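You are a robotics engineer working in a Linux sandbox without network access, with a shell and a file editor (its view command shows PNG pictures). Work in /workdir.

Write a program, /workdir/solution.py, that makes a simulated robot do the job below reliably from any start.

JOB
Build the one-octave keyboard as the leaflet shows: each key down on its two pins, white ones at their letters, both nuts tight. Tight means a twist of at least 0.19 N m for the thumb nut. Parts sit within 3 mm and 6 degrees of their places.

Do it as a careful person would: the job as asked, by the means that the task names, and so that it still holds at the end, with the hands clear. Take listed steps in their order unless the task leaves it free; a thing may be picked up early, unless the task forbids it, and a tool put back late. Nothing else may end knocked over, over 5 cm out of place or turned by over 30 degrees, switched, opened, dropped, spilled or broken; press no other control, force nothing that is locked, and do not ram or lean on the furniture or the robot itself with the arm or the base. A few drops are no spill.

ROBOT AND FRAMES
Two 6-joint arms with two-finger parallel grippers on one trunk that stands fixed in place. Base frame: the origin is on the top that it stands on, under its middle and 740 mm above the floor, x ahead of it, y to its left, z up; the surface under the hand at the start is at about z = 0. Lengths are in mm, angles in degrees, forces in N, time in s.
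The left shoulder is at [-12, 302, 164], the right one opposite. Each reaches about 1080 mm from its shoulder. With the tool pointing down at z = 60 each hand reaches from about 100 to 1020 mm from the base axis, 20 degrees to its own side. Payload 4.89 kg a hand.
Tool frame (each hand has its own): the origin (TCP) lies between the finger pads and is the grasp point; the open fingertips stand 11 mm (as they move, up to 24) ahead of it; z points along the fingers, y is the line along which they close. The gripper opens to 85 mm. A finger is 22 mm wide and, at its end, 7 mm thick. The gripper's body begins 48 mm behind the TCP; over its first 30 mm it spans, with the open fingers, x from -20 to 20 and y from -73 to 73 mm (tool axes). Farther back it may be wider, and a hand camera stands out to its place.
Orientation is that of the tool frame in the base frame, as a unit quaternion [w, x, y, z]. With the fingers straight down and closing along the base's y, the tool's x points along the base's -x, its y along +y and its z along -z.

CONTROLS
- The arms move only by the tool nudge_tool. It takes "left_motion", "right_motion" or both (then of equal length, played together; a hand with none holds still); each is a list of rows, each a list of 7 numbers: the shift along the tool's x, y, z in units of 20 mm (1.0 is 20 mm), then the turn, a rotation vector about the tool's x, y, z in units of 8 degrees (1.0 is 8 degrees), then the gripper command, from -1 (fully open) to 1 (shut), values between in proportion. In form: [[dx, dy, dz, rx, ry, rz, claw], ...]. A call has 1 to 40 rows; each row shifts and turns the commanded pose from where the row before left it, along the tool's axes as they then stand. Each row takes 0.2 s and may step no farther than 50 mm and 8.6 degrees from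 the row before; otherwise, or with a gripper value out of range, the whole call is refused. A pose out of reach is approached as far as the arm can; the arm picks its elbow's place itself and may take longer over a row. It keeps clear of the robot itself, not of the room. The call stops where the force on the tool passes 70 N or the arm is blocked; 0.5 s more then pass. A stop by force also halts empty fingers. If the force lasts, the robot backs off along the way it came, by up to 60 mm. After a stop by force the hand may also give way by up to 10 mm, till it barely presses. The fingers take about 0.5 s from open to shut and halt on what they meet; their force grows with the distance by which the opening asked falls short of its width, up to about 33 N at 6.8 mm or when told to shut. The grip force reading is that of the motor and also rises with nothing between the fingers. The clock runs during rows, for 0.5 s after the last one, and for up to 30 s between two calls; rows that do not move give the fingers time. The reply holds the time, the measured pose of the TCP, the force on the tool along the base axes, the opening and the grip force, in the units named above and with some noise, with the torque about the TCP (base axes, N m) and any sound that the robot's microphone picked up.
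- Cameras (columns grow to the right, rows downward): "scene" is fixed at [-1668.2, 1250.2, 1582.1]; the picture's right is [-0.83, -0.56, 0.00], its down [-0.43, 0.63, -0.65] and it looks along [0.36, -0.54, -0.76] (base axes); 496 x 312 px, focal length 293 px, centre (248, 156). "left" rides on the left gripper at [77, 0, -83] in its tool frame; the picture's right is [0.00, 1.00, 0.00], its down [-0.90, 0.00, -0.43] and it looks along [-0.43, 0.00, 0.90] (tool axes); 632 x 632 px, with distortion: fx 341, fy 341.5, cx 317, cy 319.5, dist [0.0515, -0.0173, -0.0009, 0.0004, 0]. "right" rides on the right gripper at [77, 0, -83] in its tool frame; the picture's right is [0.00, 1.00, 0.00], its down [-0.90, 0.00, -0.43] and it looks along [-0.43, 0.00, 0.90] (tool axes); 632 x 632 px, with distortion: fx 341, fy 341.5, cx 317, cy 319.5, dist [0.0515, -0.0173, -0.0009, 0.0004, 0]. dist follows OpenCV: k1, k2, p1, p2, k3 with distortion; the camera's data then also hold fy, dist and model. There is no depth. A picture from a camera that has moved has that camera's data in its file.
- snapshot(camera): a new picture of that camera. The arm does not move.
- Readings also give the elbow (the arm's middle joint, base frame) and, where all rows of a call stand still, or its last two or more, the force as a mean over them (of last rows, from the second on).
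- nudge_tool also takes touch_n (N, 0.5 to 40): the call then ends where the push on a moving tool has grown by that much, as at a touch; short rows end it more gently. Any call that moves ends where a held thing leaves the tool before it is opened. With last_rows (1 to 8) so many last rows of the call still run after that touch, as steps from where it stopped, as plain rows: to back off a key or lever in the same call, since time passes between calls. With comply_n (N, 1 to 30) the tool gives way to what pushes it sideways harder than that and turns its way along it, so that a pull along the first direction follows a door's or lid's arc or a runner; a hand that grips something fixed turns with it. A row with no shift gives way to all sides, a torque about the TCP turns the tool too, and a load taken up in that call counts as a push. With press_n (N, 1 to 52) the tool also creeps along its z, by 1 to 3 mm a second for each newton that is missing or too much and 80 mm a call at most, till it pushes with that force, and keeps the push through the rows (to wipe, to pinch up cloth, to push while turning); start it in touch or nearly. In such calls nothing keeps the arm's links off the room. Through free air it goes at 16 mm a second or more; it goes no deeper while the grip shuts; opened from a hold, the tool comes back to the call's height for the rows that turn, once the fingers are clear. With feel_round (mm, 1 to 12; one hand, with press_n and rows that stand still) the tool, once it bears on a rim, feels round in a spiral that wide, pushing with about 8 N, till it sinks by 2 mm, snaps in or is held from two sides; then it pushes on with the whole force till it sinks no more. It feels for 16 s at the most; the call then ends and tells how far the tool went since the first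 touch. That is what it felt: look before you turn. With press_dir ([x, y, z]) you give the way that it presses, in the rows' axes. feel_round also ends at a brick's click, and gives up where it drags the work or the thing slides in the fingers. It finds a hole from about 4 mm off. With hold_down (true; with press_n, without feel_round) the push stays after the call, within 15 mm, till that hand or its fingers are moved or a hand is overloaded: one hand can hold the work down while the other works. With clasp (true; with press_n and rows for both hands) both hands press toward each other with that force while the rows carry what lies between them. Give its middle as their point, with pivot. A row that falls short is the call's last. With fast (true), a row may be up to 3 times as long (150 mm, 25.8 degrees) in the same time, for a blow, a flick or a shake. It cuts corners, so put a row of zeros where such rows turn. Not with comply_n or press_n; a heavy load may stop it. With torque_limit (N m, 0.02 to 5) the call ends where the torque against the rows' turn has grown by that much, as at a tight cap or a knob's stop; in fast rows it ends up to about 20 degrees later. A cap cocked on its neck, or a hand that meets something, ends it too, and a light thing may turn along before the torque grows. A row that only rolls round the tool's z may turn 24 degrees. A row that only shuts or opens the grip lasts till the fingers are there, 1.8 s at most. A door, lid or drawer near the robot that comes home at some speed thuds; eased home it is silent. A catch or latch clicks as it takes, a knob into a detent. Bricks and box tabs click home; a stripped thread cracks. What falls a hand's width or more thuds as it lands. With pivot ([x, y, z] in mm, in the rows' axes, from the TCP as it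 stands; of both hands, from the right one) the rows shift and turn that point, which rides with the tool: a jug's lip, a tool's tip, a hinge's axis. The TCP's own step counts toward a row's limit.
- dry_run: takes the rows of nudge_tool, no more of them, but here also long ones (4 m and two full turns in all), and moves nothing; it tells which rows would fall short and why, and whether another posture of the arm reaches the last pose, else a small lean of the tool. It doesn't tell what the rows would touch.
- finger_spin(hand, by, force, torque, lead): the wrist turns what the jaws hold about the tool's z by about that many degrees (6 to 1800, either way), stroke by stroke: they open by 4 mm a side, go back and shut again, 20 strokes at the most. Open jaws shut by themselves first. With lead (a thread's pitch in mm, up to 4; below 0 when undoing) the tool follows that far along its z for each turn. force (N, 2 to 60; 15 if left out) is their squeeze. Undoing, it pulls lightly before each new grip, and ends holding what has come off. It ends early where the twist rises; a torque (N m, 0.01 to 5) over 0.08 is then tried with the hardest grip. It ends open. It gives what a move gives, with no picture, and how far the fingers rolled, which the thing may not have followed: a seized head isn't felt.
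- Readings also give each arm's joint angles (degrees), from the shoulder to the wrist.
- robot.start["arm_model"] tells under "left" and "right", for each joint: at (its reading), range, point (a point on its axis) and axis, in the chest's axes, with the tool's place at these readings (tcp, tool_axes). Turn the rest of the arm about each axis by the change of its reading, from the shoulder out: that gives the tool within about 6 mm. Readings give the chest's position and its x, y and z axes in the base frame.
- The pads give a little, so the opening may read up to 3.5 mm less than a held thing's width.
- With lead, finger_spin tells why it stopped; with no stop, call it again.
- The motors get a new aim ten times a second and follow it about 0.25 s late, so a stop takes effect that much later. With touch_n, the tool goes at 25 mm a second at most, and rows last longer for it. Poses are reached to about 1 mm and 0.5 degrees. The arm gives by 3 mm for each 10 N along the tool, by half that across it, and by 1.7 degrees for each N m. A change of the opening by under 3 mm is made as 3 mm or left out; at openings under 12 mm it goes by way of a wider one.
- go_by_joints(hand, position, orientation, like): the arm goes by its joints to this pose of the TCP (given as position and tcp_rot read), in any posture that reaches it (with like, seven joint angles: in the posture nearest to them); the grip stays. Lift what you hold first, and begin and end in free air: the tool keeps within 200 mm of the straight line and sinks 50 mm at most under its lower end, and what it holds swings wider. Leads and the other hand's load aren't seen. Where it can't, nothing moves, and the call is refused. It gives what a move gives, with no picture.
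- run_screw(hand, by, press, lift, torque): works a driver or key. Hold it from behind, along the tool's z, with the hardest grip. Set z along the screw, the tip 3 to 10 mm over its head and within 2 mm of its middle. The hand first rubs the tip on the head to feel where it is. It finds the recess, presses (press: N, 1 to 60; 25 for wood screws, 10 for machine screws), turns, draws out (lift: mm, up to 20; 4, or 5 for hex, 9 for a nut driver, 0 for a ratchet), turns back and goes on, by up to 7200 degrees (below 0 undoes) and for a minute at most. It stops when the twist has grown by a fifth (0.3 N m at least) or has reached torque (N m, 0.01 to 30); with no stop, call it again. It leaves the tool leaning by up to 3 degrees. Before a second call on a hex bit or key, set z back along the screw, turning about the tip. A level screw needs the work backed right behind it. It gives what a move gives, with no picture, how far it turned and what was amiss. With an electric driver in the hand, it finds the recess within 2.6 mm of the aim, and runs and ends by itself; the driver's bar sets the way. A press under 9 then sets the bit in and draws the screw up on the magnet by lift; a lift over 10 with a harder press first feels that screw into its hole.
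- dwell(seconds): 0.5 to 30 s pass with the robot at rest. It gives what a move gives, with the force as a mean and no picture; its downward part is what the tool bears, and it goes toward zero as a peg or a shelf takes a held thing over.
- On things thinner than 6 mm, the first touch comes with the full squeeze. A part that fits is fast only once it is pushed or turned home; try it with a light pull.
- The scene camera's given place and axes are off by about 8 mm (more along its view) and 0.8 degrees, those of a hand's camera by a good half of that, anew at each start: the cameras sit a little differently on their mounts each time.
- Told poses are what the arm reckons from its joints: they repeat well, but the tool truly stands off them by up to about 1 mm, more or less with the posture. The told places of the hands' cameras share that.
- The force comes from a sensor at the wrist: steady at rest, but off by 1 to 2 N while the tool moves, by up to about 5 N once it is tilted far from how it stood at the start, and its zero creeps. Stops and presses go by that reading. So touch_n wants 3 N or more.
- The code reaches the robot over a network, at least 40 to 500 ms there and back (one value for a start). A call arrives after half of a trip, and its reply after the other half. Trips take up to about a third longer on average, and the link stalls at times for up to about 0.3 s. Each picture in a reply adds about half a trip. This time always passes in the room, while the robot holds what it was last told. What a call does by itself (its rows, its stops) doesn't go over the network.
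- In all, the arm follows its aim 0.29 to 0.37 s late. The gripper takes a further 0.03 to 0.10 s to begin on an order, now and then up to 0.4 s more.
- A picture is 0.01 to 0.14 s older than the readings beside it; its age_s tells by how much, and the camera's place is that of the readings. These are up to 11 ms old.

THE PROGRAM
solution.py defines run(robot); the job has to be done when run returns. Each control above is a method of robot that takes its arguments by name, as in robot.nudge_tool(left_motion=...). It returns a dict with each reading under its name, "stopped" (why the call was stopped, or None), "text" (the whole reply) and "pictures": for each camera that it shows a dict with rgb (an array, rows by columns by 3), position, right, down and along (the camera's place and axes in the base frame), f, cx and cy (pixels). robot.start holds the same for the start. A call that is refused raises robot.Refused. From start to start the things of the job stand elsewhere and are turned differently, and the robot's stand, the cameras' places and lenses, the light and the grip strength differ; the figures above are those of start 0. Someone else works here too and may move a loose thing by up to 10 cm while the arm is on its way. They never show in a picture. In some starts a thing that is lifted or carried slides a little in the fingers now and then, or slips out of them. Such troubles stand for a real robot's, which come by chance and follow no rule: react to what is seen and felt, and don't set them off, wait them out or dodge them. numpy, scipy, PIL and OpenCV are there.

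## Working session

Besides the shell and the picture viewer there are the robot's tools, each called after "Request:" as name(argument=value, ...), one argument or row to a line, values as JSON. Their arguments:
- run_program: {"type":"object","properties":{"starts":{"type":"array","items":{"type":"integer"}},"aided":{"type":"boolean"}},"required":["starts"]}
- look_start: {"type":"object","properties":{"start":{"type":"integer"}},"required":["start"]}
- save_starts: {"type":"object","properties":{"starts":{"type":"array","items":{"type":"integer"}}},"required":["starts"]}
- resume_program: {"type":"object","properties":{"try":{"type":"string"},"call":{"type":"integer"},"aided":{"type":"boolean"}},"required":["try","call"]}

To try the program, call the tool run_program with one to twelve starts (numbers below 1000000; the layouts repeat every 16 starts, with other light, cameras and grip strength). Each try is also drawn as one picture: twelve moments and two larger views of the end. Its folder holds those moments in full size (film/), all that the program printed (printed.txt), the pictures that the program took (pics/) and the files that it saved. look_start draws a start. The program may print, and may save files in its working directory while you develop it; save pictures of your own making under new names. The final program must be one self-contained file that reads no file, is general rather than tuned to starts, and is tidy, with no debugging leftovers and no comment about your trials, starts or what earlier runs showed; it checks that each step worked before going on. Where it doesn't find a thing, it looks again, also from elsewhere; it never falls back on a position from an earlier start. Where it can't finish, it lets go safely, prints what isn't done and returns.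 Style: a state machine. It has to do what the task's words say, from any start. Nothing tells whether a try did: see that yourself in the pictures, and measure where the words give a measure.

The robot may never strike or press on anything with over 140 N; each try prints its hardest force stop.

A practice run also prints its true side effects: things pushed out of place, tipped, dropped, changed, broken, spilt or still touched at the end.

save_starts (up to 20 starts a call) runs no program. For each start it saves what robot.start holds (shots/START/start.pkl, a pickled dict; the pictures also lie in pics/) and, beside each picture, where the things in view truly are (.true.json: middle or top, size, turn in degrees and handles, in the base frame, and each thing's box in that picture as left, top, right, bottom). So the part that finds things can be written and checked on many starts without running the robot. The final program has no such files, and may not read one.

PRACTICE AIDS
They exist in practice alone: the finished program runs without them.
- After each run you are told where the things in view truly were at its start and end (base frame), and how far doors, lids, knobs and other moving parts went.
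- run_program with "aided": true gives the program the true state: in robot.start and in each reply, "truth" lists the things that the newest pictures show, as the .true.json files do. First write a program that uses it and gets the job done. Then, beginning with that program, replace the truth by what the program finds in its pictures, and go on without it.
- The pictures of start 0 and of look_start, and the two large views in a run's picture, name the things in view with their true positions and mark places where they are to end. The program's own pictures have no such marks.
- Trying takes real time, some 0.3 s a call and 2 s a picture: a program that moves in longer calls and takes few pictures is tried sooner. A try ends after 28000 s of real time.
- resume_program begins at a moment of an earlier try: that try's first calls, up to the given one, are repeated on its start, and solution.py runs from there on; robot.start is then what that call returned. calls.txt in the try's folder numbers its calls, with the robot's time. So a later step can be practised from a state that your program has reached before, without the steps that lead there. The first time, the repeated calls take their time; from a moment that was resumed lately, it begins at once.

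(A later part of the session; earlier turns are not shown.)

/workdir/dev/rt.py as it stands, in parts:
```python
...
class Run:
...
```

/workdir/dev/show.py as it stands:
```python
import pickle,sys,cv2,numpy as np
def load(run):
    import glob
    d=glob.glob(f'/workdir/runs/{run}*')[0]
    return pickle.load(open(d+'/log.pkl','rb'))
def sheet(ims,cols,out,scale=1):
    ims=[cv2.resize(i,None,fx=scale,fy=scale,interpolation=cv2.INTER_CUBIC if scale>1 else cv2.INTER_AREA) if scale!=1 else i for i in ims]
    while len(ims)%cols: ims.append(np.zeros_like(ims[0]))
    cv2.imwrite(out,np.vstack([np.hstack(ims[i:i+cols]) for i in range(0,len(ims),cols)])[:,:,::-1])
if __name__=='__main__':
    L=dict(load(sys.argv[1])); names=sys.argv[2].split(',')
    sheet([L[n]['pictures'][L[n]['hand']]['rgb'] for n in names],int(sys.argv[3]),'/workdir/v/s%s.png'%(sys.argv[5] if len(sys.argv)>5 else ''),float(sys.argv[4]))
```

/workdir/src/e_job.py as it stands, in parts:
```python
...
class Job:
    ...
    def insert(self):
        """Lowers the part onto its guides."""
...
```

Request:
run_program(
  starts=[1,8,13,4,10,11,12],
  aided=true,
)

```text
start 1: the program ran to its end; ended at 370 s after 269 calls; force stops 0; side effects: none; picture: runs/016_start1/film.png
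truly, at the start (base frame, mm): key frame middle [299.0, -296.0, 39.0], turned -90.0 degrees; note c key middle [335.0, -486.0, 9.0], turned -90.0 degrees; sharp key middle [250.0, -137.0, 15.0], turned 83.0 degrees; note d key middle [195.0, -699.0, 9.0], turned -82.0 degrees; sharp key middle [302.0, -80.0, 15.0], turned -92.0 degrees; note e key middle [335.0, -587.0, 9.0], turned -90.0 degrees; note f key middle [321.0, -445.0, 9.0], turned -90.0 degrees; sharp key middle [364.0, -35.0, 15.0], turned -90.0 degrees; note g key middle [345.0, -765.0, 9.0], turned 91.0 degrees; sharp key middle [184.0, 4.0, 15.0], turned -87.0 degrees; note a key middle [254.0, -544.0, 9.0], turned -88.0 degrees; sharp key middle [418.0, 28.0, 15.0], turned -91.0 degrees; note b key middle [337.0, -633.0, 9.0], turned -89.0 degrees; felt rail middle [266.0, 105.0, 7.0], turned 164.0 degrees; stop rail middle [281.0, 177.0, 7.0], turned -3.0 degrees; keyboard leaflet middle [622.0, -277.0, 133.0], turned -91.0 degrees
truly, at the end (base frame, mm): key frame middle [299.0, -296.0, 39.0], turned -90.0 degrees; note c key middle [331.0, -424.0, 19.0], turned -90.0 degrees; sharp key middle [267.0, -118.0, 6.0], turned -107.0 degrees; note d key middle [195.0, -699.0, 9.0], turned -82.0 degrees; sharp key middle [340.0, -215.0, 49.0], turned 66.0 degrees; note e key middle [326.0, -512.0, 9.0], turned -82.0 degrees; note f key middle [321.0, -445.0, 9.0], turned -90.0 degrees; sharp key middle [360.0, -94.0, 15.0], turned -92.0 degrees; note g key middle [346.0, -303.0, 58.0], turned -69.0 degrees; sharp key middle [185.0, 5.0, 15.0], turned -86.0 degrees; note a key middle [266.0, -468.0, 9.0], turned 0.0 degrees; sharp key middle [398.0, -11.0, 6.0], turned 91.0 degrees; note b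 key middle [308.0, -367.0, 39.0], turned -90.0 degrees; felt rail middle [420.0, -296.0, 23.0], turned 90.0 degrees; stop rail middle [319.0, -23.0, 23.0], turned -44.0 degrees; thumb nut middle [344.0, -196.0, 79.0], turned 101.0 degrees
The keyboard is built.

start 8: the program ran to its end; ended at 771 s after 290 calls; force stops 0; side effects: none; picture: runs/016_start8/film.png
truly, at the start (base frame, mm): key frame middle [329.0, -293.0, 39.0], turned -89.0 degrees; note c key middle [321.0, -495.0, 9.0], turned -90.0 degrees; sharp key middle [389.0, -125.0, 15.0], turned -88.0 degrees; note d key middle [291.0, -680.0, 9.0], turned -93.0 degrees; sharp key middle [366.0, -80.0, 15.0], turned -94.0 degrees; note e key middle [299.0, -581.0, 9.0], turned -87.0 degrees; note f key middle [310.0, -452.0, 9.0], turned -92.0 degrees; sharp key middle [342.0, -34.0, 15.0], turned -93.0 degrees; note g key middle [346.0, -754.0, 9.0], turned 80.0 degrees; sharp key middle [348.0, -2.0, 15.0], turned -90.0 degrees; note a key middle [222.0, -536.0, 9.0], turned -90.0 degrees; sharp key middle [392.0, 41.0, 15.0], turned -90.0 degrees; note b key middle [288.0, -629.0, 9.0], turned -89.0 degrees; felt rail middle [227.0, 84.0, 7.0], turned -178.0 degrees; stop rail middle [347.0, 162.0, 7.0], turned 1.0 degrees; keyboard leaflet middle [629.0, -279.0, 133.0], turned -92.0 degrees
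truly, at the end (base frame, mm): key frame middle [326.0, -293.0, 39.0], turned -89.0 degrees; note c key middle [321.0, -394.0, 54.0], turned -68.0 degrees; sharp key middle [386.0, -217.0, 40.0], turned -98.0 degrees; note d key middle [334.0, -232.0, 40.0], turned -96.0 degrees; sharp key middle [366.0, -119.0, 15.0], turned -92.0 degrees; note e key middle [305.0, -494.0, 8.0], turned -3.0 degrees; note f key middle [317.0, -448.0, 9.0], turned 94.0 degrees; sharp key middle [346.0, -47.0, 6.0], turned 89.0 degrees; note g key middle [383.0, -519.0, 22.0], turned -74.0 degrees; sharp key middle [350.0, -11.0, 6.0], turned 88.0 degrees; note a key middle [222.0, -536.0, 9.0], turned -90.0 degrees; sharp key middle [364.0, -355.0, 43.0], turned -89.0 degrees; note b key middle [287.0, -556.0, 19.0], turned -124.0 degrees; felt rail middle [268.0, 25.0, 7.0], turned 167.0 degrees; stop rail middle [359.0, 116.0, 7.0], turned -11.0 degrees; thumb nut middle [369.0, -192.0, 73.0], turned -54.0 degrees
Not done: the key A sharp

start 13: the program ran to its end; ended at 370 s after 279 calls; force stops 0; side effects: none; picture: runs/016_start13/film.png
truly, at the start (base frame, mm): key frame middle [342.0, -277.0, 39.0], turned -88.0 degrees; note c key middle [331.0, -491.0, 9.0], turned -88.0 degrees; sharp key middle [358.0, -119.0, 15.0], turned -95.0 degrees; note d key middle [299.0, -684.0, 9.0], turned -89.0 degrees; sharp key middle [313.0, -74.0, 15.0], turned -93.0 degrees; note e key middle [244.0, -581.0, 9.0], turned -91.0 degrees; note f key middle [348.0, -443.0, 9.0], turned -91.0 degrees; sharp key middle [320.0, -36.0, 15.0], turned -88.0 degrees; note g key middle [167.0, -730.0, 9.0], turned -89.0 degrees; sharp key middle [368.0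, 3.0, 15.0], turned -86.0 degrees; note a key middle [321.0, -538.0, 9.0], turned -90.0 degrees; sharp key middle [310.0, 40.0, 15.0], turned -88.0 degrees; note b key middle [385.0, -634.0, 9.0], turned -91.0 degrees; felt rail middle [304.0, 80.0, 7.0], turned -179.0 degrees; stop rail middle [256.0, 138.0, 7.0], turned 173.0 degrees; keyboard leaflet middle [628.0, -254.0, 133.0], turned -89.0 degrees
truly, at the end (base frame, mm): key frame middle [342.0, -277.0, 39.0], turned -88.0 degrees; note c key middle [346.0, -267.0, 66.0], turned -70.0 degrees; sharp key middle [358.0, -117.0, 15.0], turned -94.0 degrees; note d key middle [307.0, -679.0, 9.0], turned -179.0 degrees; sharp key middle [330.0, -149.0, 13.0], turned 92.0 degrees; note e key middle [258.0, -576.0, 11.0], turned -147.0 degrees; note f key middle [341.0, -437.0, 9.0], turned -90.0 degrees; sharp key middle [333.0, -93.0, 15.0], turned -95.0 degrees; note g key middle [167.0, -730.0, 9.0], turned -89.0 degrees; sharp key middle [378.0, -311.0, 45.0], turned -88.0 degrees; note a key middle [336.0, -492.0, 10.0], turned -180.0 degrees; sharp key middle [378.0, -283.0, 45.0], turned -87.0 degrees; note b key middle [381.0, -618.0, 11.0], turned -136.0 degrees; felt rail middle [461.0, -273.0, 23.0], turned 92.0 degrees; stop rail middle [468.0, -281.0, 55.0], turned 77.0 degrees; thumb nut middle [215.0, -132.0, 7.0], turned 87.0 degrees
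The keyboard is built.

start 4: the program ran to its end; ended at 791 s after 480 calls; force stops 0; side effects: none; picture: runs/016_start4/film.png
truly, at the start (base frame, mm): key frame middle [351.0, -95.0, 39.0], turned -90.0 degrees; note c key middle [322.0, -291.0, 9.0], turned -88.0 degrees; sharp key middle [354.0, 64.0, 15.0], turned -95.0 degrees; note d key middle [304.0, -494.0, 9.0], turned -89.0 degrees; sharp key middle [364.0, 122.0, 15.0], turned -90.0 degrees; note e key middle [345.0, -386.0, 9.0], turned -87.0 degrees; note f key middle [321.0, -245.0, 9.0], turned -90.0 degrees; sharp key middle [348.0, 157.0, 15.0], turned -90.0 degrees; note g key middle [219.0, -570.0, 9.0], turned -99.0 degrees; sharp key middle [384.0, 198.0, 15.0], turned -88.0 degrees; note a key middle [377.0, -337.0, 9.0], turned -90.0 degrees; sharp key middle [305.0, 246.0, 15.0], turned -93.0 degrees; note b key middle [319.0, -447.0, 9.0], turned -93.0 degrees; felt rail middle [351.0, 298.0, 7.0], turned 175.0 degrees; stop rail middle [305.0, 363.0, 7.0], turned 3.0 degrees; thumb nut middle [213.0, 135.0, 7.0], turned 180.0 degrees
truly, at the end (base frame, mm): key frame middle [351.0, -95.0, 39.0], turned -90.0 degrees; note c key middle [360.0, -24.0, 39.0], turned -90.0 degrees; sharp key middle [388.0, -157.0, 45.0], turned -90.0 degrees; note d key middle [361.0, -48.0, 39.0], turned -90.0 degrees; sharp key middle [388.0, -128.0, 45.0], turned -88.0 degrees; note e key middle [361.0, -71.0, 39.0], turned -90.0 degrees; note f key middle [361.0, -95.0, 39.0], turned -90.0 degrees; sharp key middle [388.0, -62.0, 45.0], turned -90.0 degrees; note g key middle [219.0, -570.0, 9.0], turned -99.0 degrees; sharp key middle [388.0, -102.0,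 45.0], turned -90.0 degrees; note a key middle [361.0, -142.0, 39.0], turned -90.0 degrees; sharp key middle [388.0, -33.0, 45.0], turned -89.0 degrees; note b key middle [343.0, -329.0, 11.0], turned -94.0 degrees; felt rail middle [471.0, -95.0, 23.0], turned 90.0 degrees; stop rail middle [305.0, 363.0, 7.0], turned 3.0 degrees
Not done: the stop rail, the left nut, the right nut

start 10: the program ran to its end; ended at 959 s after 685 calls; force stops 0; side effects: none; picture: runs/016_start10/film.png
truly, at the start (base frame, mm): key frame middle [340.0, -197.0, 39.0], turned -91.0 degrees; note c key middle [321.0, -395.0, 9.0], turned -90.0 degrees; sharp key middle [354.0, -34.0, 15.0], turned -81.0 degrees; note d key middle [252.0, -586.0, 9.0], turned -91.0 degrees; sharp key middle [332.0, 25.0, 15.0], turned -90.0 degrees; note e key middle [298.0, -486.0, 9.0], turned -90.0 degrees; note f key middle [321.0, -345.0, 9.0], turned -90.0 degrees; sharp key middle [372.0, 60.0, 15.0], turned -92.0 degrees; note g key middle [328.0, -646.0, 9.0], turned -84.0 degrees; sharp key middle [373.0, 100.0, 15.0], turned -91.0 degrees; note a key middle [321.0, -438.0, 9.0], turned -90.0 degrees; sharp key middle [447.0, 158.0, 15.0], turned -91.0 degrees; note b key middle [360.0, -538.0, 9.0], turned -94.0 degrees; stop rail middle [487.0, 240.0, 7.0], turned -7.0 degrees; keyboard leaflet middle [626.0, -162.0, 133.0], turned -88.0 degrees
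truly, at the end (base frame, mm): key frame middle [340.0, -197.0, 39.0], turned -91.0 degrees; note c key middle [351.0, -126.0, 39.0], turned -90.0 degrees; sharp key middle [376.0, -135.0, 45.0], turned -90.0 degrees; note d key middle [350.0, -150.0, 39.0], turned -91.0 degrees; sharp key middle [376.0, -164.0, 45.0], turned -91.0 degrees; note e key middle [350.0, -173.0, 39.0], turned -91.0 degrees; note f key middle [350.0, -196.0, 39.0], turned -90.0 degrees; sharp key middle [376.0, -204.0, 45.0], turned -90.0 degrees; note g key middle [340.0, -244.0, 61.0], turned -96.0 degrees; sharp key middle [374.0, -232.0, 45.0], turned -92.0 degrees; note a key middle [289.0, -440.0, 9.0], turned -90.0 degrees; sharp key middle [375.0, -260.0, 45.0], turned -91.0 degrees; note b key middle [353.0, -420.0, 11.0], turned -97.0 degrees; felt rail middle [459.0, -198.0, 23.0], turned 89.0 degrees; stop rail middle [338.0, -6.0, 7.0], turned 0.0 degrees; thumb nut middle [386.0, -97.0, 79.0], turned -170.0 degrees
The keyboard is built.

start 11: the program ran to its end; ended at 1901 s after 957 calls; force stops 0; side effects: none; picture: runs/016_start11/film.png
truly, at the start (base frame, mm): key frame middle [334.0, -79.0, 39.0], turned -91.0 degrees; note c key middle [325.0, -297.0, 9.0], turned -90.0 degrees; sharp key middle [364.0, 70.0, 15.0], turned -89.0 degrees; note d key middle [302.0, -487.0, 9.0], turned -92.0 degrees; sharp key middle [368.0, 122.0, 15.0], turned -87.0 degrees; note e key middle [333.0, -392.0, 9.0], turned -89.0 degrees; note f key middle [336.0, -248.0, 9.0], turned -95.0 degrees; sharp key middle [342.0, 170.0, 15.0], turned -90.0 degrees; note g key middle [347.0, -567.0, 9.0], turned -98.0 degrees; sharp key middle [287.0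, 202.0, 15.0], turned -91.0 degrees; note a key middle [321.0, -338.0, 9.0], turned -90.0 degrees; sharp key middle [392.0, 262.0, 15.0], turned -88.0 degrees; note b key middle [307.0, -435.0, 9.0], turned -91.0 degrees; felt rail middle [103.0, 208.0, 7.0], turned -110.0 degrees; stop rail middle [338.0, 324.0, 7.0], turned 167.0 degrees; thumb nut middle [69.0, 61.0, 7.0], turned 121.0 degrees
truly, at the end (base frame, mm): key frame middle [332.0, -76.0, 39.0], turned -90.0 degrees; note c key middle [354.0, -288.0, 9.0], turned -89.0 degrees; sharp key middle [364.0, 65.0, 15.0], turned -89.0 degrees; note d key middle [334.0, 91.0, 9.0], turned 180.0 degrees; sharp key middle [369.0, -112.0, 43.0], turned -90.0 degrees; note e key middle [342.0, -52.0, 40.0], turned -90.0 degrees; note f key middle [342.0, -76.0, 40.0], turned -90.0 degrees; sharp key middle [342.0, 170.0, 15.0], turned -90.0 degrees; note g key middle [342.0, -100.0, 40.0], turned -90.0 degrees; sharp key middle [369.0, -15.0, 43.0], turned -90.0 degrees; note a key middle [342.0, -124.0, 40.0], turned -90.0 degrees; sharp key middle [369.0, -43.0, 43.0], turned -90.0 degrees; note b key middle [331.0, -255.0, 9.0], turned -92.0 degrees; felt rail middle [103.0, 208.0, 7.0], turned -109.0 degrees; stop rail middle [336.0, 322.0, 7.0], turned 164.0 degrees; thumb nut middle [113.0, -5.0, 7.0], turned 77.0 degrees
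Not done: the key C sharp, the key D sharp, the key G sharp, the key E, the key F

start 12: the program ran to its end; ended at 208 s after 100 calls; force stops 0; side effects: none; picture: runs/016_start12/film.png
truly, at the start (base frame, mm): key frame middle [348.0, -278.0, 39.0], turned -91.0 degrees; note c key middle [321.0, -495.0, 9.0], turned -90.0 degrees; sharp key middle [359.0, -118.0, 15.0], turned -91.0 degrees; note d key middle [291.0, -730.0, 9.0], turned -90.0 degrees; sharp key middle [348.0, -82.0, 15.0], turned -88.0 degrees; note e key middle [337.0, -584.0, 9.0], turned -89.0 degrees; note f key middle [316.0, -443.0, 9.0], turned -88.0 degrees; sharp key middle [358.0, -41.0, 15.0], turned -92.0 degrees; note g key middle [415.0, -785.0, 9.0], turned -94.0 degrees; sharp key middle [423.0, 0.0, 15.0], turned -92.0 degrees; note a key middle [306.0, -539.0, 9.0], turned -92.0 degrees; sharp key middle [467.0, 58.0, 15.0], turned -90.0 degrees; note b key middle [399.0, -642.0, 9.0], turned -85.0 degrees; stop rail middle [484.0, 144.0, 7.0], turned -20.0 degrees; keyboard leaflet middle [623.0, -244.0, 133.0], turned -91.0 degrees
truly, at the end (base frame, mm): key frame middle [348.0, -278.0, 39.0], turned -91.0 degrees; note c key middle [321.0, -495.0, 9.0], turned -90.0 degrees; sharp key middle [359.0, -119.0, 15.0], turned -91.0 degrees; note d key middle [291.0, -730.0, 9.0], turned -90.0 degrees; sharp key middle [384.0, -217.0, 47.0], turned -90.0 degrees; note e key middle [337.0, -584.0, 9.0], turned -89.0 degrees; note f key middle [316.0, -443.0, 9.0], turned -88.0 degrees; sharp key middle [331.0, -140.0, 28.0], turned 70.0 degrees; note g key middle [415.0, -785.0, 9.0], turned -94.0 degrees; sharp key middle [423.0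, 0.0, 15.0], turned -92.0 degrees; note a key middle [306.0, -539.0, 9.0], turned -92.0 degrees; sharp key middle [467.0, 58.0, 15.0], turned -90.0 degrees; note b key middle [399.0, -642.0, 9.0], turned -85.0 degrees; felt rail middle [467.0, -279.0, 23.0], turned -91.0 degrees; stop rail middle [484.0, 144.0, 7.0], turned -20.0 degrees
The hand is not parked: the left arm has no free way
Not done: the key F sharp, the key G sharp, the key A sharp, the key C, the key D, the key E, the key F, the key G, the key A, the key B, the stop rail, the left nut, the right nut
```

```bash
cd /workdir; head -1 runs/016_start1/log.txt; grep -h "cpu" runs/016*/log.txt; cut -c1-170 runs/016_start12/log.txt | grep -v "miss \|steady" | tail -48
```

```text
0 /workdir/runs/016_start1
269 cpu 34.7
685 cpu 79.76
957 cpu 374.78
100 cpu 22.51
279 cpu 35.12
480 cpu 87.84
290 cpu 33.92
38 width 18.0
41 in hand 0.75 [-0.35  0.38  0.   -0.23] 18.0
41 frame 0.61 0.29 [-1.36 -0.82 -0.15]
46 down [-0.06  1.55  1.17  0.33  0.17  0.15] 0.72 [3.1, -0.3, 1.4] [-0.09, -0.25, 0.02]
52 frame 0.92 0.61 [ 2.89 -0.41  0.06]
52 check the felt rail 0.98 0.81 [-0.07  0.46  0.07 -1.8   0.02  0.04] [0.1  0.05]
52 ===== the key C sharp 107.8
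53 plan right sharp [348.99 -82.26  14.5 ] [62.   0.  27.5  0.  -0.   0. ] False
55 pre-grasp 0.97 0.84 [-0.39  0.25 -0.02]
57 width 11.6
60 in hand 0.94 [ 0.68 -0.08  0.   -0.18] 11.6
60 frame 0.86 0.32 [-0.87  0.56 -0.06]
65 down [ 0.17  0.47 -0.62  0.46 -0.12 -0.18] 0.82 [-0.7, 0.1, 0.7] [-0.02, -0.12, 0.03]
71 frame 0.89 0.62 [ 0.75 -0.57  0.08]
71 check the key C sharp 0.97 0.93 [ 0.07  0.27  0.34  0.51  0.31 -0.02] [ 0.67 -0.18]
71 ===== the key D sharp 138.4
72 plan right sharp [352.2  -41.92  14.5 ] [62.   0.  27.5  0.  -0.   0. ] False
74 pre-grasp 0.7 0.82 [-1.22  0.73  0.01]
76 width 11.6
77 TROUBLE the hands cannot meet
81 put down sharp 0 [348.36 -53.83  14.5 ] 0.4
82 ===== the key D sharp 159.4
83 plan right sharp [348.36 -53.83  14.5 ] [62.   0.  27.5  0.  -0.   0. ] False
85 pre-grasp 0.72 0.82 [ 0.12 -0.7   0.16]
87 width 11.6
90 meeting [307.36 -66.83 130.  ] 180.0 -0.0 0.0
92 stopped: stopped in row 26 (left hand): the arm was blocked (forearm on something outside); the commanded pose is now the measured one
92 TROUBLE the left arm was stopped or has lost its load
94 TROUBLE the left arm fell short
95 TROUBLE the left arm has no free way
96 stopped: stopped in row 10 (right hand): the force on the tool changed by as much as was asked; the commanded pose now lies on the row's line, as far along as the tool
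98 ===== the key D sharp 198.4
98 TROUBLE the left arm has no free way
98 ===== the key D sharp 198.4
98 TROUBLE the left arm has no free way
98 ===== the key D sharp 198.4
98 TROUBLE the left arm has no free way
98 ===== the key D sharp 198.4
98 TROUBLE the left arm has no free way
98 ===== the key D sharp 198.4
98 TROUBLE the left arm has no free way
98 ===== the key D sharp 198.4
98 TROUBLE the left arm has no free way
98 ===== the key D sharp 198.4
98 TROUBLE the left arm has no free way
98 ===== the key F sharp 198.4
98 TROUBLE the left arm has no free way
100 cpu 22.51
```

```bash
cd /workdir && python3 - <<'E'
import sys; sys.path.insert(0,'/workdir/dev')
from rt import *
r=Run('016_start12')
for n in (91,92,93,94,96):
    c=r.calls[n-1]; print(n,c[0],[k for k in c[1]],c[2].get('stopped'),[c[2].get(k) for k in ('left_position','left_joint angles','left_elbow','right_position','right_joint angles')])
print(r.calls[77][2]['text'][:300]); print([c[0] for c in r.calls[74:82]])
E
ls runs/016_start12/film
```

```text
91 nudge_tool ['right_motion'] None [[414.6, 425.9, 501.1], [-23.3, -17.2, 0.0, 81.1, 64.3, 89.8, -23.5], [-53.0, 364.1, 570.0], [307.3, -66.9, 129.6], [-5.4, 9.0, 0.0, 145.5, 65.1, 5.5, 90.6]]
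92 nudge_tool ['left_motion'] stopped in row 26 (left hand): the arm was blocked (forearm on something outside); the commanded pose is now the measured one [[387.4, 55.3, 209.6], [-1.2, 35.7, 0.0, 142.7, 260.5, 11.3, -86.1], [308.0, 418.0, 509.1], [307.2, -66.7, 129.8], [-5.4, 8.8, 0.0, 145.7, 65.6, 5.4, 91.1]]
93 dry_run ['right_motion'] None [None, None, None, None, None]
94 nudge_tool ['left_motion'] None [[392.4, 122.8, 261.8], [-7.4, -8.6, 0.0, 159.4, 210.3, 32.7, -95.7], [-1.9, 404.8, 584.2], [307.0, -66.6, 129.9], [-5.4, 8.8, 0.0, 145.7, 65.6, 5.4, 91.1]]
96 nudge_tool ['right_motion', 'touch_n'] stopped in row 10 (right hand): the force on the tool changed by as much as was asked; the commanded pose now lies on the row's line, as far along as the tool got [[392.8, 122.6, 262.0], [-7.2, -8.7, 0.0, 159.3, 210.2, 33.0, -95.7], [-3.1, 405.1, 583.9], [307.1, -66.5, 91.2], [-5.3, 17.6, 0.0, 146.9, 75.7, 5.3, 91.2]]
every row is in reach
['nudge_tool', 'nudge_tool', 'nudge_tool', 'dry_run', 'nudge_tool', 'nudge_tool', 'nudge_tool', 'nudge_tool']
00_0s.png
01_14s.png
02_36s.png
03_48s.png
04_69s.png
05_84s.png
06_101s.png
07_114s.png
08_136s.png
09_154s.png
10_189s.png
11_208s.png
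```

View /workdir/runs/016_start12/film.png

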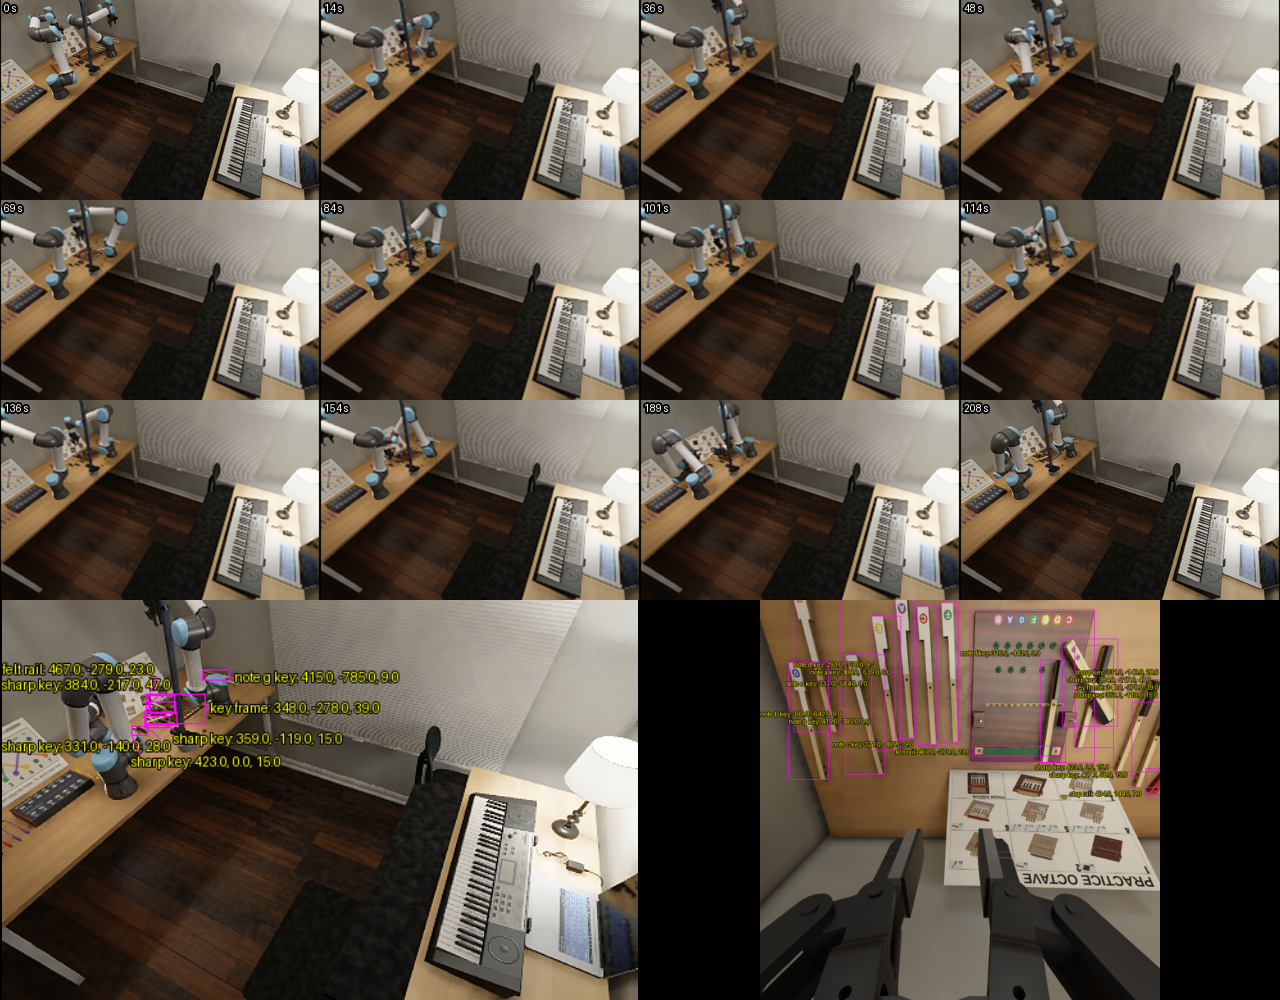

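```bash
cd /workdir && cut -c1-150 runs/016_start11/log.txt | grep -v "miss \|steady\|width\|scan" | sed -n 4,95p
```

```text
11 calibrated right 0.93 [ -0.72  -2.49 -11.    -0.02  -0.29   0.27] [349.49 -79.82  -0.  ] -1.15
24 calibrated left 0.98 [-0.02 -0.95  2.33 -0.13 -0.11 -0.25] [349.76 -79.27  -0.  ] -1.2
28 ===== the felt rail 48.9
34 ===== the felt rail 64.3
36 plan right felt rail [103.2  208.06   7.  ] [-70.     0.    27.39   0.    -0.     0.  ] False
38 pre-grasp 0.88 0.8 [-1.12  0.25  0.03]
41 TROUBLE the hands cannot meet
41 TROUBLE there is no room to put the part down
41 TROUBLE there is no room to put the part down
44 ===== the felt rail 89.2
52 seek felt rail 102.61 207.29
52 found None
52 ===== the key C sharp 103.4
53 plan left sharp [287.74 201.75  14.5 ] [62.   0.  27.5  0.  -0.   0. ] False
55 pre-grasp 0.97 0.86 [-0.45  0.06 -0.07]
58 TROUBLE the hands cannot meet
62 put down sharp 0 [334.62 211.64  14.5 ] -0.2
63 ===== the key C sharp 123.7
64 plan left sharp [334.62 211.64  14.5 ] [62.   0.  27.5  0.  -0.   0. ] False
66 pre-grasp 0.97 0.86 [ 0.45 -0.02 -0.15]
71 in hand 0.87 [-0.05  0.29 -0.   -0.01] 11.7
71 frame 1.0 0.28 [0.19 0.05 0.04]
74 down [ 0.11 -0.1   0.23  0.11  0.1   0.12] 0.81 [0.4, 0.1, -0.4] [-0.04, 0.04, -0.01]
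80 frame 0.8 0.6 [ 0.01  0.04 -0.  ]
80 check the key C sharp 1.0 0.91 [-0.81 -0.46  0.57  0.28  5.86  0.18] [ 6.7  -9.13]
80 press the key C sharp [-60.    0.    6.7]
83 rub None [291.4 -16.6  78.9] 
88 frame 0.8 0.6 [-0.07  0.04 -0.04]
88 check the key C sharp 0.88 0.91 [ 0.29  0.01  0.49  0.34 -5.29  0.55] [-5.04  9.24]
88 press the key C sharp [95.    0.    9.24]
91 rub None [445.9 -19.9  63.4] 
96 frame 0.8 0.6 [-0.06  0.03  0.01]
96 check the key C sharp 1.0 0.91 [-0.81 -0.27  0.85  0.35  5.82  0.6 ] [ 6.94 -8.78]
96 press the key C sharp [-60.     0.     6.94]
99 rub None [291.5 -17.3  78.8] 
104 frame 0.81 0.6 [-0.16 -0.    0.04]
104 check the key C sharp 0.91 0.91 [ 0.41 -0.02  0.11 -0.18 -5.25  0.6 ] [-5.39  8.8 ]
104 press the key C sharp [95.   0.   8.8]
107 rub None [445.5 -19.6  63.5] 
112 frame 0.77 0.6 [ 0.06  0.   -0.03]
112 check the key C sharp 0.99 0.91 [-0.7  -0.05  0.54  0.34  5.8   0.61] [ 6.59 -9.05]
112 ===== the key D sharp 199.1
113 plan left sharp [386.81 261.87  14.5 ] [62.   0.  27.5  0.  -0.   0. ] False
115 pre-grasp 0.93 0.88 [5.15 0.25 0.01]
120 in hand 0.78 [ 0.6   0.21  0.   -0.02] 11.7
120 frame 0.87 0.36 [ 0.47  0.03 -0.04]
123 down [ 0.81 -0.04 -0.34 -0.   -0.24  0.07] 0.84 [0.0, 0.4, 0.2] [-0.08, -0.02, 0.0]
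129 frame 0.7 0.61 [-0.34 -0.19  0.04]
129 check the key C sharp 1.0 0.91 [-0.8   0.1   0.22  0.35  5.76  0.93] [ 6.24 -9.31]
129 check the key D sharp 0.96 0.91 [-0.8   0.07  0.35  0.11  5.88  0.2 ] [ 6.5  -9.39]
129 press the key D sharp [-60.    0.    6.5]
132 rub None [291.1 -45.6  78.9] 
137 frame 0.71 0.61 [-0.08  0.17 -0.02]
137 check the key C sharp 1.0 0.91 [-0.91 -0.09  1.04  0.4   5.8   0.84] [ 7.1  -8.56]
137 check the key D sharp 0.83 0.91 [ 0.72  0.33  0.21  0.22 -6.    0.37] [-6.06 10.14]
137 press the key D sharp [95.    0.   10.14]
140 rub None [445.6 -48.2  65.1] 
145 frame 0.71 0.61 [-0.12 -0.02  0.01]
145 check the key C sharp 0.99 0.91 [-0.9  -0.16  1.01  0.33  5.81  0.84] [ 7.08 -8.6 ]
145 check the key D sharp 0.93 0.91 [-0.85 -0.12  1.07  0.05  5.92  0.65] [ 7.26 -8.72]
145 press the key D sharp [-60.     0.     7.26]
148 rub None [291.5 -45.2  79. ] 
153 frame 0.72 0.61 [ 0.23 -0.01 -0.01]
153 check the key C sharp 1.0 0.91 [-1.03 -0.02  0.75  0.29  5.77  0.77] [ 6.77 -8.79]
153 check the key D sharp 0.79 0.91 [ 0.19  0.08  0.58  0.37 -5.02  0.79] [-4.68  8.9 ]
153 press the key D sharp [95.   0.   8.9]
156 rub None [445.8 -48.2  63.5] 
161 frame 0.7 0.62 [-0.03  0.01  0.02]
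161 check the key C sharp 0.99 0.91 [-0.9  -0.16  0.97  0.32  5.83  0.77] [ 7.07 -8.69]
161 check the key D sharp 0.95 0.91 [-0.91 -0.14  1.08  0.06  5.94  0.65] [ 7.29 -8.75]
161 ===== the key F sharp 276.4
162 plan left sharp [335.27 169.56  14.5 ] [62.   0.  27.5  0.  -0.   0. ] False
164 pre-grasp 0.53 0.86 [-0.68 -0.07  0.02]
164 TROUBLE the part is not where it was seen
164 ===== the key F sharp 281.5
170 seek sharp 334.59 169.5
170 found None
170 ===== the key G sharp 288.9
171 plan left sharp [368.22 121.79  14.5 ] [62.   0.  27.5  0.  -0.   0. ] False
173 pre-grasp 0.9 0.86 [-0.24  0.02 -0.17]
178 in hand 0.78 [ 0.33 -0.23  0.   -0.01] 11.7
178 TROUBLE the part has slid in the fingers
182 put down sharp 0 [367.98 121.74  14.5 ] 1.2
183 ===== the key G sharp 312.3
184 plan left sharp [367.98 121.74  14.5 ] [62.   0.  27.5  0.  -0.   0. ] False
186 pre-grasp 0.9 0.86 [ 0.58 -0.03 -0.12]
191 in hand 0.75 [ 0.15  0.14 -0.   -0.02] 11.7
191 frame 0.6 0.4 [ 0.06 -0.25 -0.06]
194 down [ 0.17 -0.35  0.14 -0.01  0.1  -0.14] 0.7 [0.4, 1.0, 0.5] [-0.14, 0.09, -0.01]
200 frame 0.64 0.61 [-0.19  0.21  0.06]
200 check the key C sharp 0.99 0.91 [-0.89 -0.11  0.69  0.31  5.8   0.69] [ 6.76 -8.91]
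200 check the key D sharp 0.98 0.91 [-0.85 -0.07  0.79  0.12  5.89  0.59] [ 6.94 -8.96]
```

```bash
cd /workdir && cut -c1-150 runs/016_start11/log.txt | grep -v "miss \|steady\|width\|scan\|check\|press\|rub\|frame\|pre-gr\|in hand\|down \[" | sed -n '24,200p' | awk '!s[$2$3$4$5$6$7]++' | head -50; echo; cut -c1-150 runs/016_start4/log.txt | grep -v "miss \|width\|scan\|pre-gr\|steady\|plan " | awk '/the key C /{f++} f>=3 || /the key C [0-9]/{p=1} p' | head -60
```

```text
164 TROUBLE the part is not where it was seen
164 ===== the key F sharp 281.5
170 seek sharp 334.59 169.5
170 found None
170 ===== the key G sharp 288.9
171 plan left sharp [368.22 121.79  14.5 ] [62.   0.  27.5  0.  -0.   0. ] False
178 TROUBLE the part has slid in the fingers
182 put down sharp 0 [367.98 121.74  14.5 ] 1.2
183 ===== the key G sharp 312.3
184 plan left sharp [367.98 121.74  14.5 ] [62.   0.  27.5  0.  -0.   0. ] False
232 ===== the key A sharp 387.0
234 plan right sharp [354.57  70.03  14.5 ] [95.   0.  27.5  0.  -0.   0. ] False
245 put down sharp 0 [353.95  69.4   14.5 ] 0.8
246 ===== the key A sharp 414.6
247 plan right sharp [353.95  69.4   14.5 ] [95.   0.  27.5  0.  -0.   0. ] False
258 put down sharp 0 [353.92  68.91  14.5 ] -0.2
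259 ===== the key A sharp 435.9
260 plan right sharp [353.92  68.91  14.5 ] [95.   0.  27.5  0.  -0.   0. ] False
271 put down sharp 0 [354.69  68.45  14.5 ] -0.1
272 ===== the key A sharp 457.2
273 plan right sharp [354.69  68.45  14.5 ] [95.   0.  27.5  0.  -0.   0. ] False
275 ===== the key A sharp 460.3
281 seek sharp 353.48 67.82
281 ===== the key C 467.1
282 plan right C [ 325.07 -297.57    9.  ] [62.    0.   31.49  0.   -0.    0.  ] False
284 ===== the key C 472.4
290 seek C 325.73 -296.64
290 ===== the key D 479.2
291 plan right D [ 301.78 -487.26    9.  ] [62.    0.   31.49  0.   -0.    0.  ] False
298 meeting [402.48  74.73 145.9 ] -0.0 -0.0 0.0
303 forces [0.9, -0.4, 0.6] [-0.5, 1.3, -0.7]
309 stopped: stopped in row 9 (left hand): the force on the tool changed by as much as was asked; the commanded pose now lies on the row's line, as fa
310 put down D 90 [334.48  90.64   6.45] 2.45
311 ===== the key D 518.4
312 plan left D [334.48  90.64   6.45] [24.    0.   27.45  0.   -0.    0.  ] True
315 stopped: stopped in row 8 (left hand): the force on the tool changed by as much as was asked; the commanded pose now lies on the row's line, as fa
316 TROUBLE the fingers met something
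316 ===== the key D 528.3
322 seek D 334.52 90.44
322 ===== the key E 535.4
324 plan right E [ 333.4  -392.97    9.  ] [62.    0.   31.49  0.   -0.    0.  ] False
373 ===== the key F 618.3
374 plan right F [ 336.1  -249.34    9.  ] [62.   0.  31.5  0.  -0.   0. ] False
385 put down F 0 [ 335.69 -249.07    9.  ] 0.1
386 ===== the key F 639.7
387 plan right F [ 335.69 -249.07    9.  ] [62.   0.  31.5  0.  -0.   0. ] False
398 put down F 0 [ 336.77 -249.82    9.  ] 0.3
399 ===== the key F 660.8
400 plan right F [ 336.77 -249.82    9.  ] [62.   0.  31.5  0.  -0.   0. ] False
411 put down F 0 [ 337.58 -250.94    9.  ] 0.5

297 ===== the key C 530.3
305 in hand 0.97 [ 0.55 -0.49  0.   -0.22] 12.7
305 frame 0.61 0.4 [-0.25  0.04 -0.13]
311 down [-0.33 -0.21 -0.28  0.12 -0.04 -0.05] 0.87 [0.2, -0.4, -1.3] [0.05, 0.01, 0.01]
317 frame 0.78 0.63 [ 0.18 -0.29  0.13]
317 check the key C 1.0 0.89 [-0.19  0.02 -0.69 -0.14 -0.14 -0.03] [-0.97 -0.46]
317 ===== the key D 556.5
325 in hand 0.96 [ 1.25 -0.58  0.   -0.05] 12.7
325 frame 0.71 0.42 [-0.08  0.15 -0.02]
331 down [-0.   -0.29  0.53 -0.11  0.08  0.01] 0.99 [0.5, -0.4, -1.0] [0.07, 0.04, 0.0]
337 frame 0.79 0.62 [ 0.09 -0.41  0.01]
337 check the key D 1.0 0.76 [ 0.36 -0.23 -0.45 -0.   -0.18 -0.07] [-0.81 -0.16]
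337 ===== the key E 585.3
345 in hand 0.93 [ 0.33 -0.62 -0.   -0.03] 12.7
345 frame 0.74 0.47 [-0.15  0.63  0.01]
351 down [ 0.27  0.39 -0.03  0.   -0.15  0.13] 0.96 [0.1, -0.5, -1.3] [0.08, -0.02, 0.01]
357 frame 0.82 0.61 [ 0.47 -0.25  0.01]
357 check the key E 1.0 0.86 [ 0.35  0.06 -0.15  0.24 -0.13  0.07] [-0.4   0.07]
357 ===== the key F 613.2
365 in hand 0.75 [ 0.06 -0.89  0.   -0.07] 12.0
365 TROUBLE the part has slid in the fingers
369 put down F 0 [ 319.95 -246.02    9.  ] 0.2
370 ===== the key F 633.8
378 in hand 0.77 [ 0.07 -0.74  0.    0.06] 12.5
378 TROUBLE the part has slid in the fingers
382 put down F 0 [ 320.63 -246.92    9.  ] -0.1
383 ===== the key F 653.7
391 in hand 0.8 [-0.   -0.97  0.   -0.04] 12.0
391 TROUBLE the part has slid in the fingers
395 put down F 0 [ 320.52 -247.55    9.  ] -0.3
396 ===== the key F 673.6
404 in hand 0.76 [-0.18 -0.78 -0.   -0.18] 12.0
404 frame 0.77 0.43 [ 0.12 -0.09  0.04]
408 down [ 0.04 -0.09  0.05  0.11  0.3  -0.29] 0.97 [-0.3, -0.4, -0.9] [0.06, 0.0, 0.0]
414 frame 0.86 0.61 [-0.21 -0.11 -0.07]
414 check the key F 0.96 0.77 [ 0.37 -0.09 -0.5   0.16 -0.06 -0.12] [-0.64 -0.41]
414 ===== the key G 696.2
414 ===== the key A 696.2
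422 in hand 0.98 [-0.24 -0.43  0.   -0.13] 12.5
422 frame 0.85 0.43 [0.1  0.28 0.03]
426 down [ 0.15  0.11 -0.48  0.    0.08  0.02] 0.97 [-0.1, 0.0, -0.9] [0.0, -0.03, 0.01]
432 frame 0.82 0.61 [-0.1  -0.1  -0.03]
432 check the key A 0.97 0.77 [ 0.23 -0.3  -1.03  0.11 -0.13  0.2 ] [-1.29 -0.82]
432 ===== the key B 720.8
439 INJECT the key B 0.6
440 ===== the key B 734.1
446 seek B 341.29 -299.1
446 found None
446 ===== the stop rail 739.6
450 TROUBLE the right arm has no free way
450 ===== the stop rail 745.1
454 TROUBLE the right arm has no free way
454 ===== the stop rail 751.0
458 TROUBLE the right arm has no free way
458 ===== the stop rail 756.6
462 TROUBLE the right arm has no free way
462 ===== the stop rail 762.4
466 TROUBLE the right arm has no free way
466 ===== the stop rail 768.2
470 TROUBLE the right arm has no free way
```

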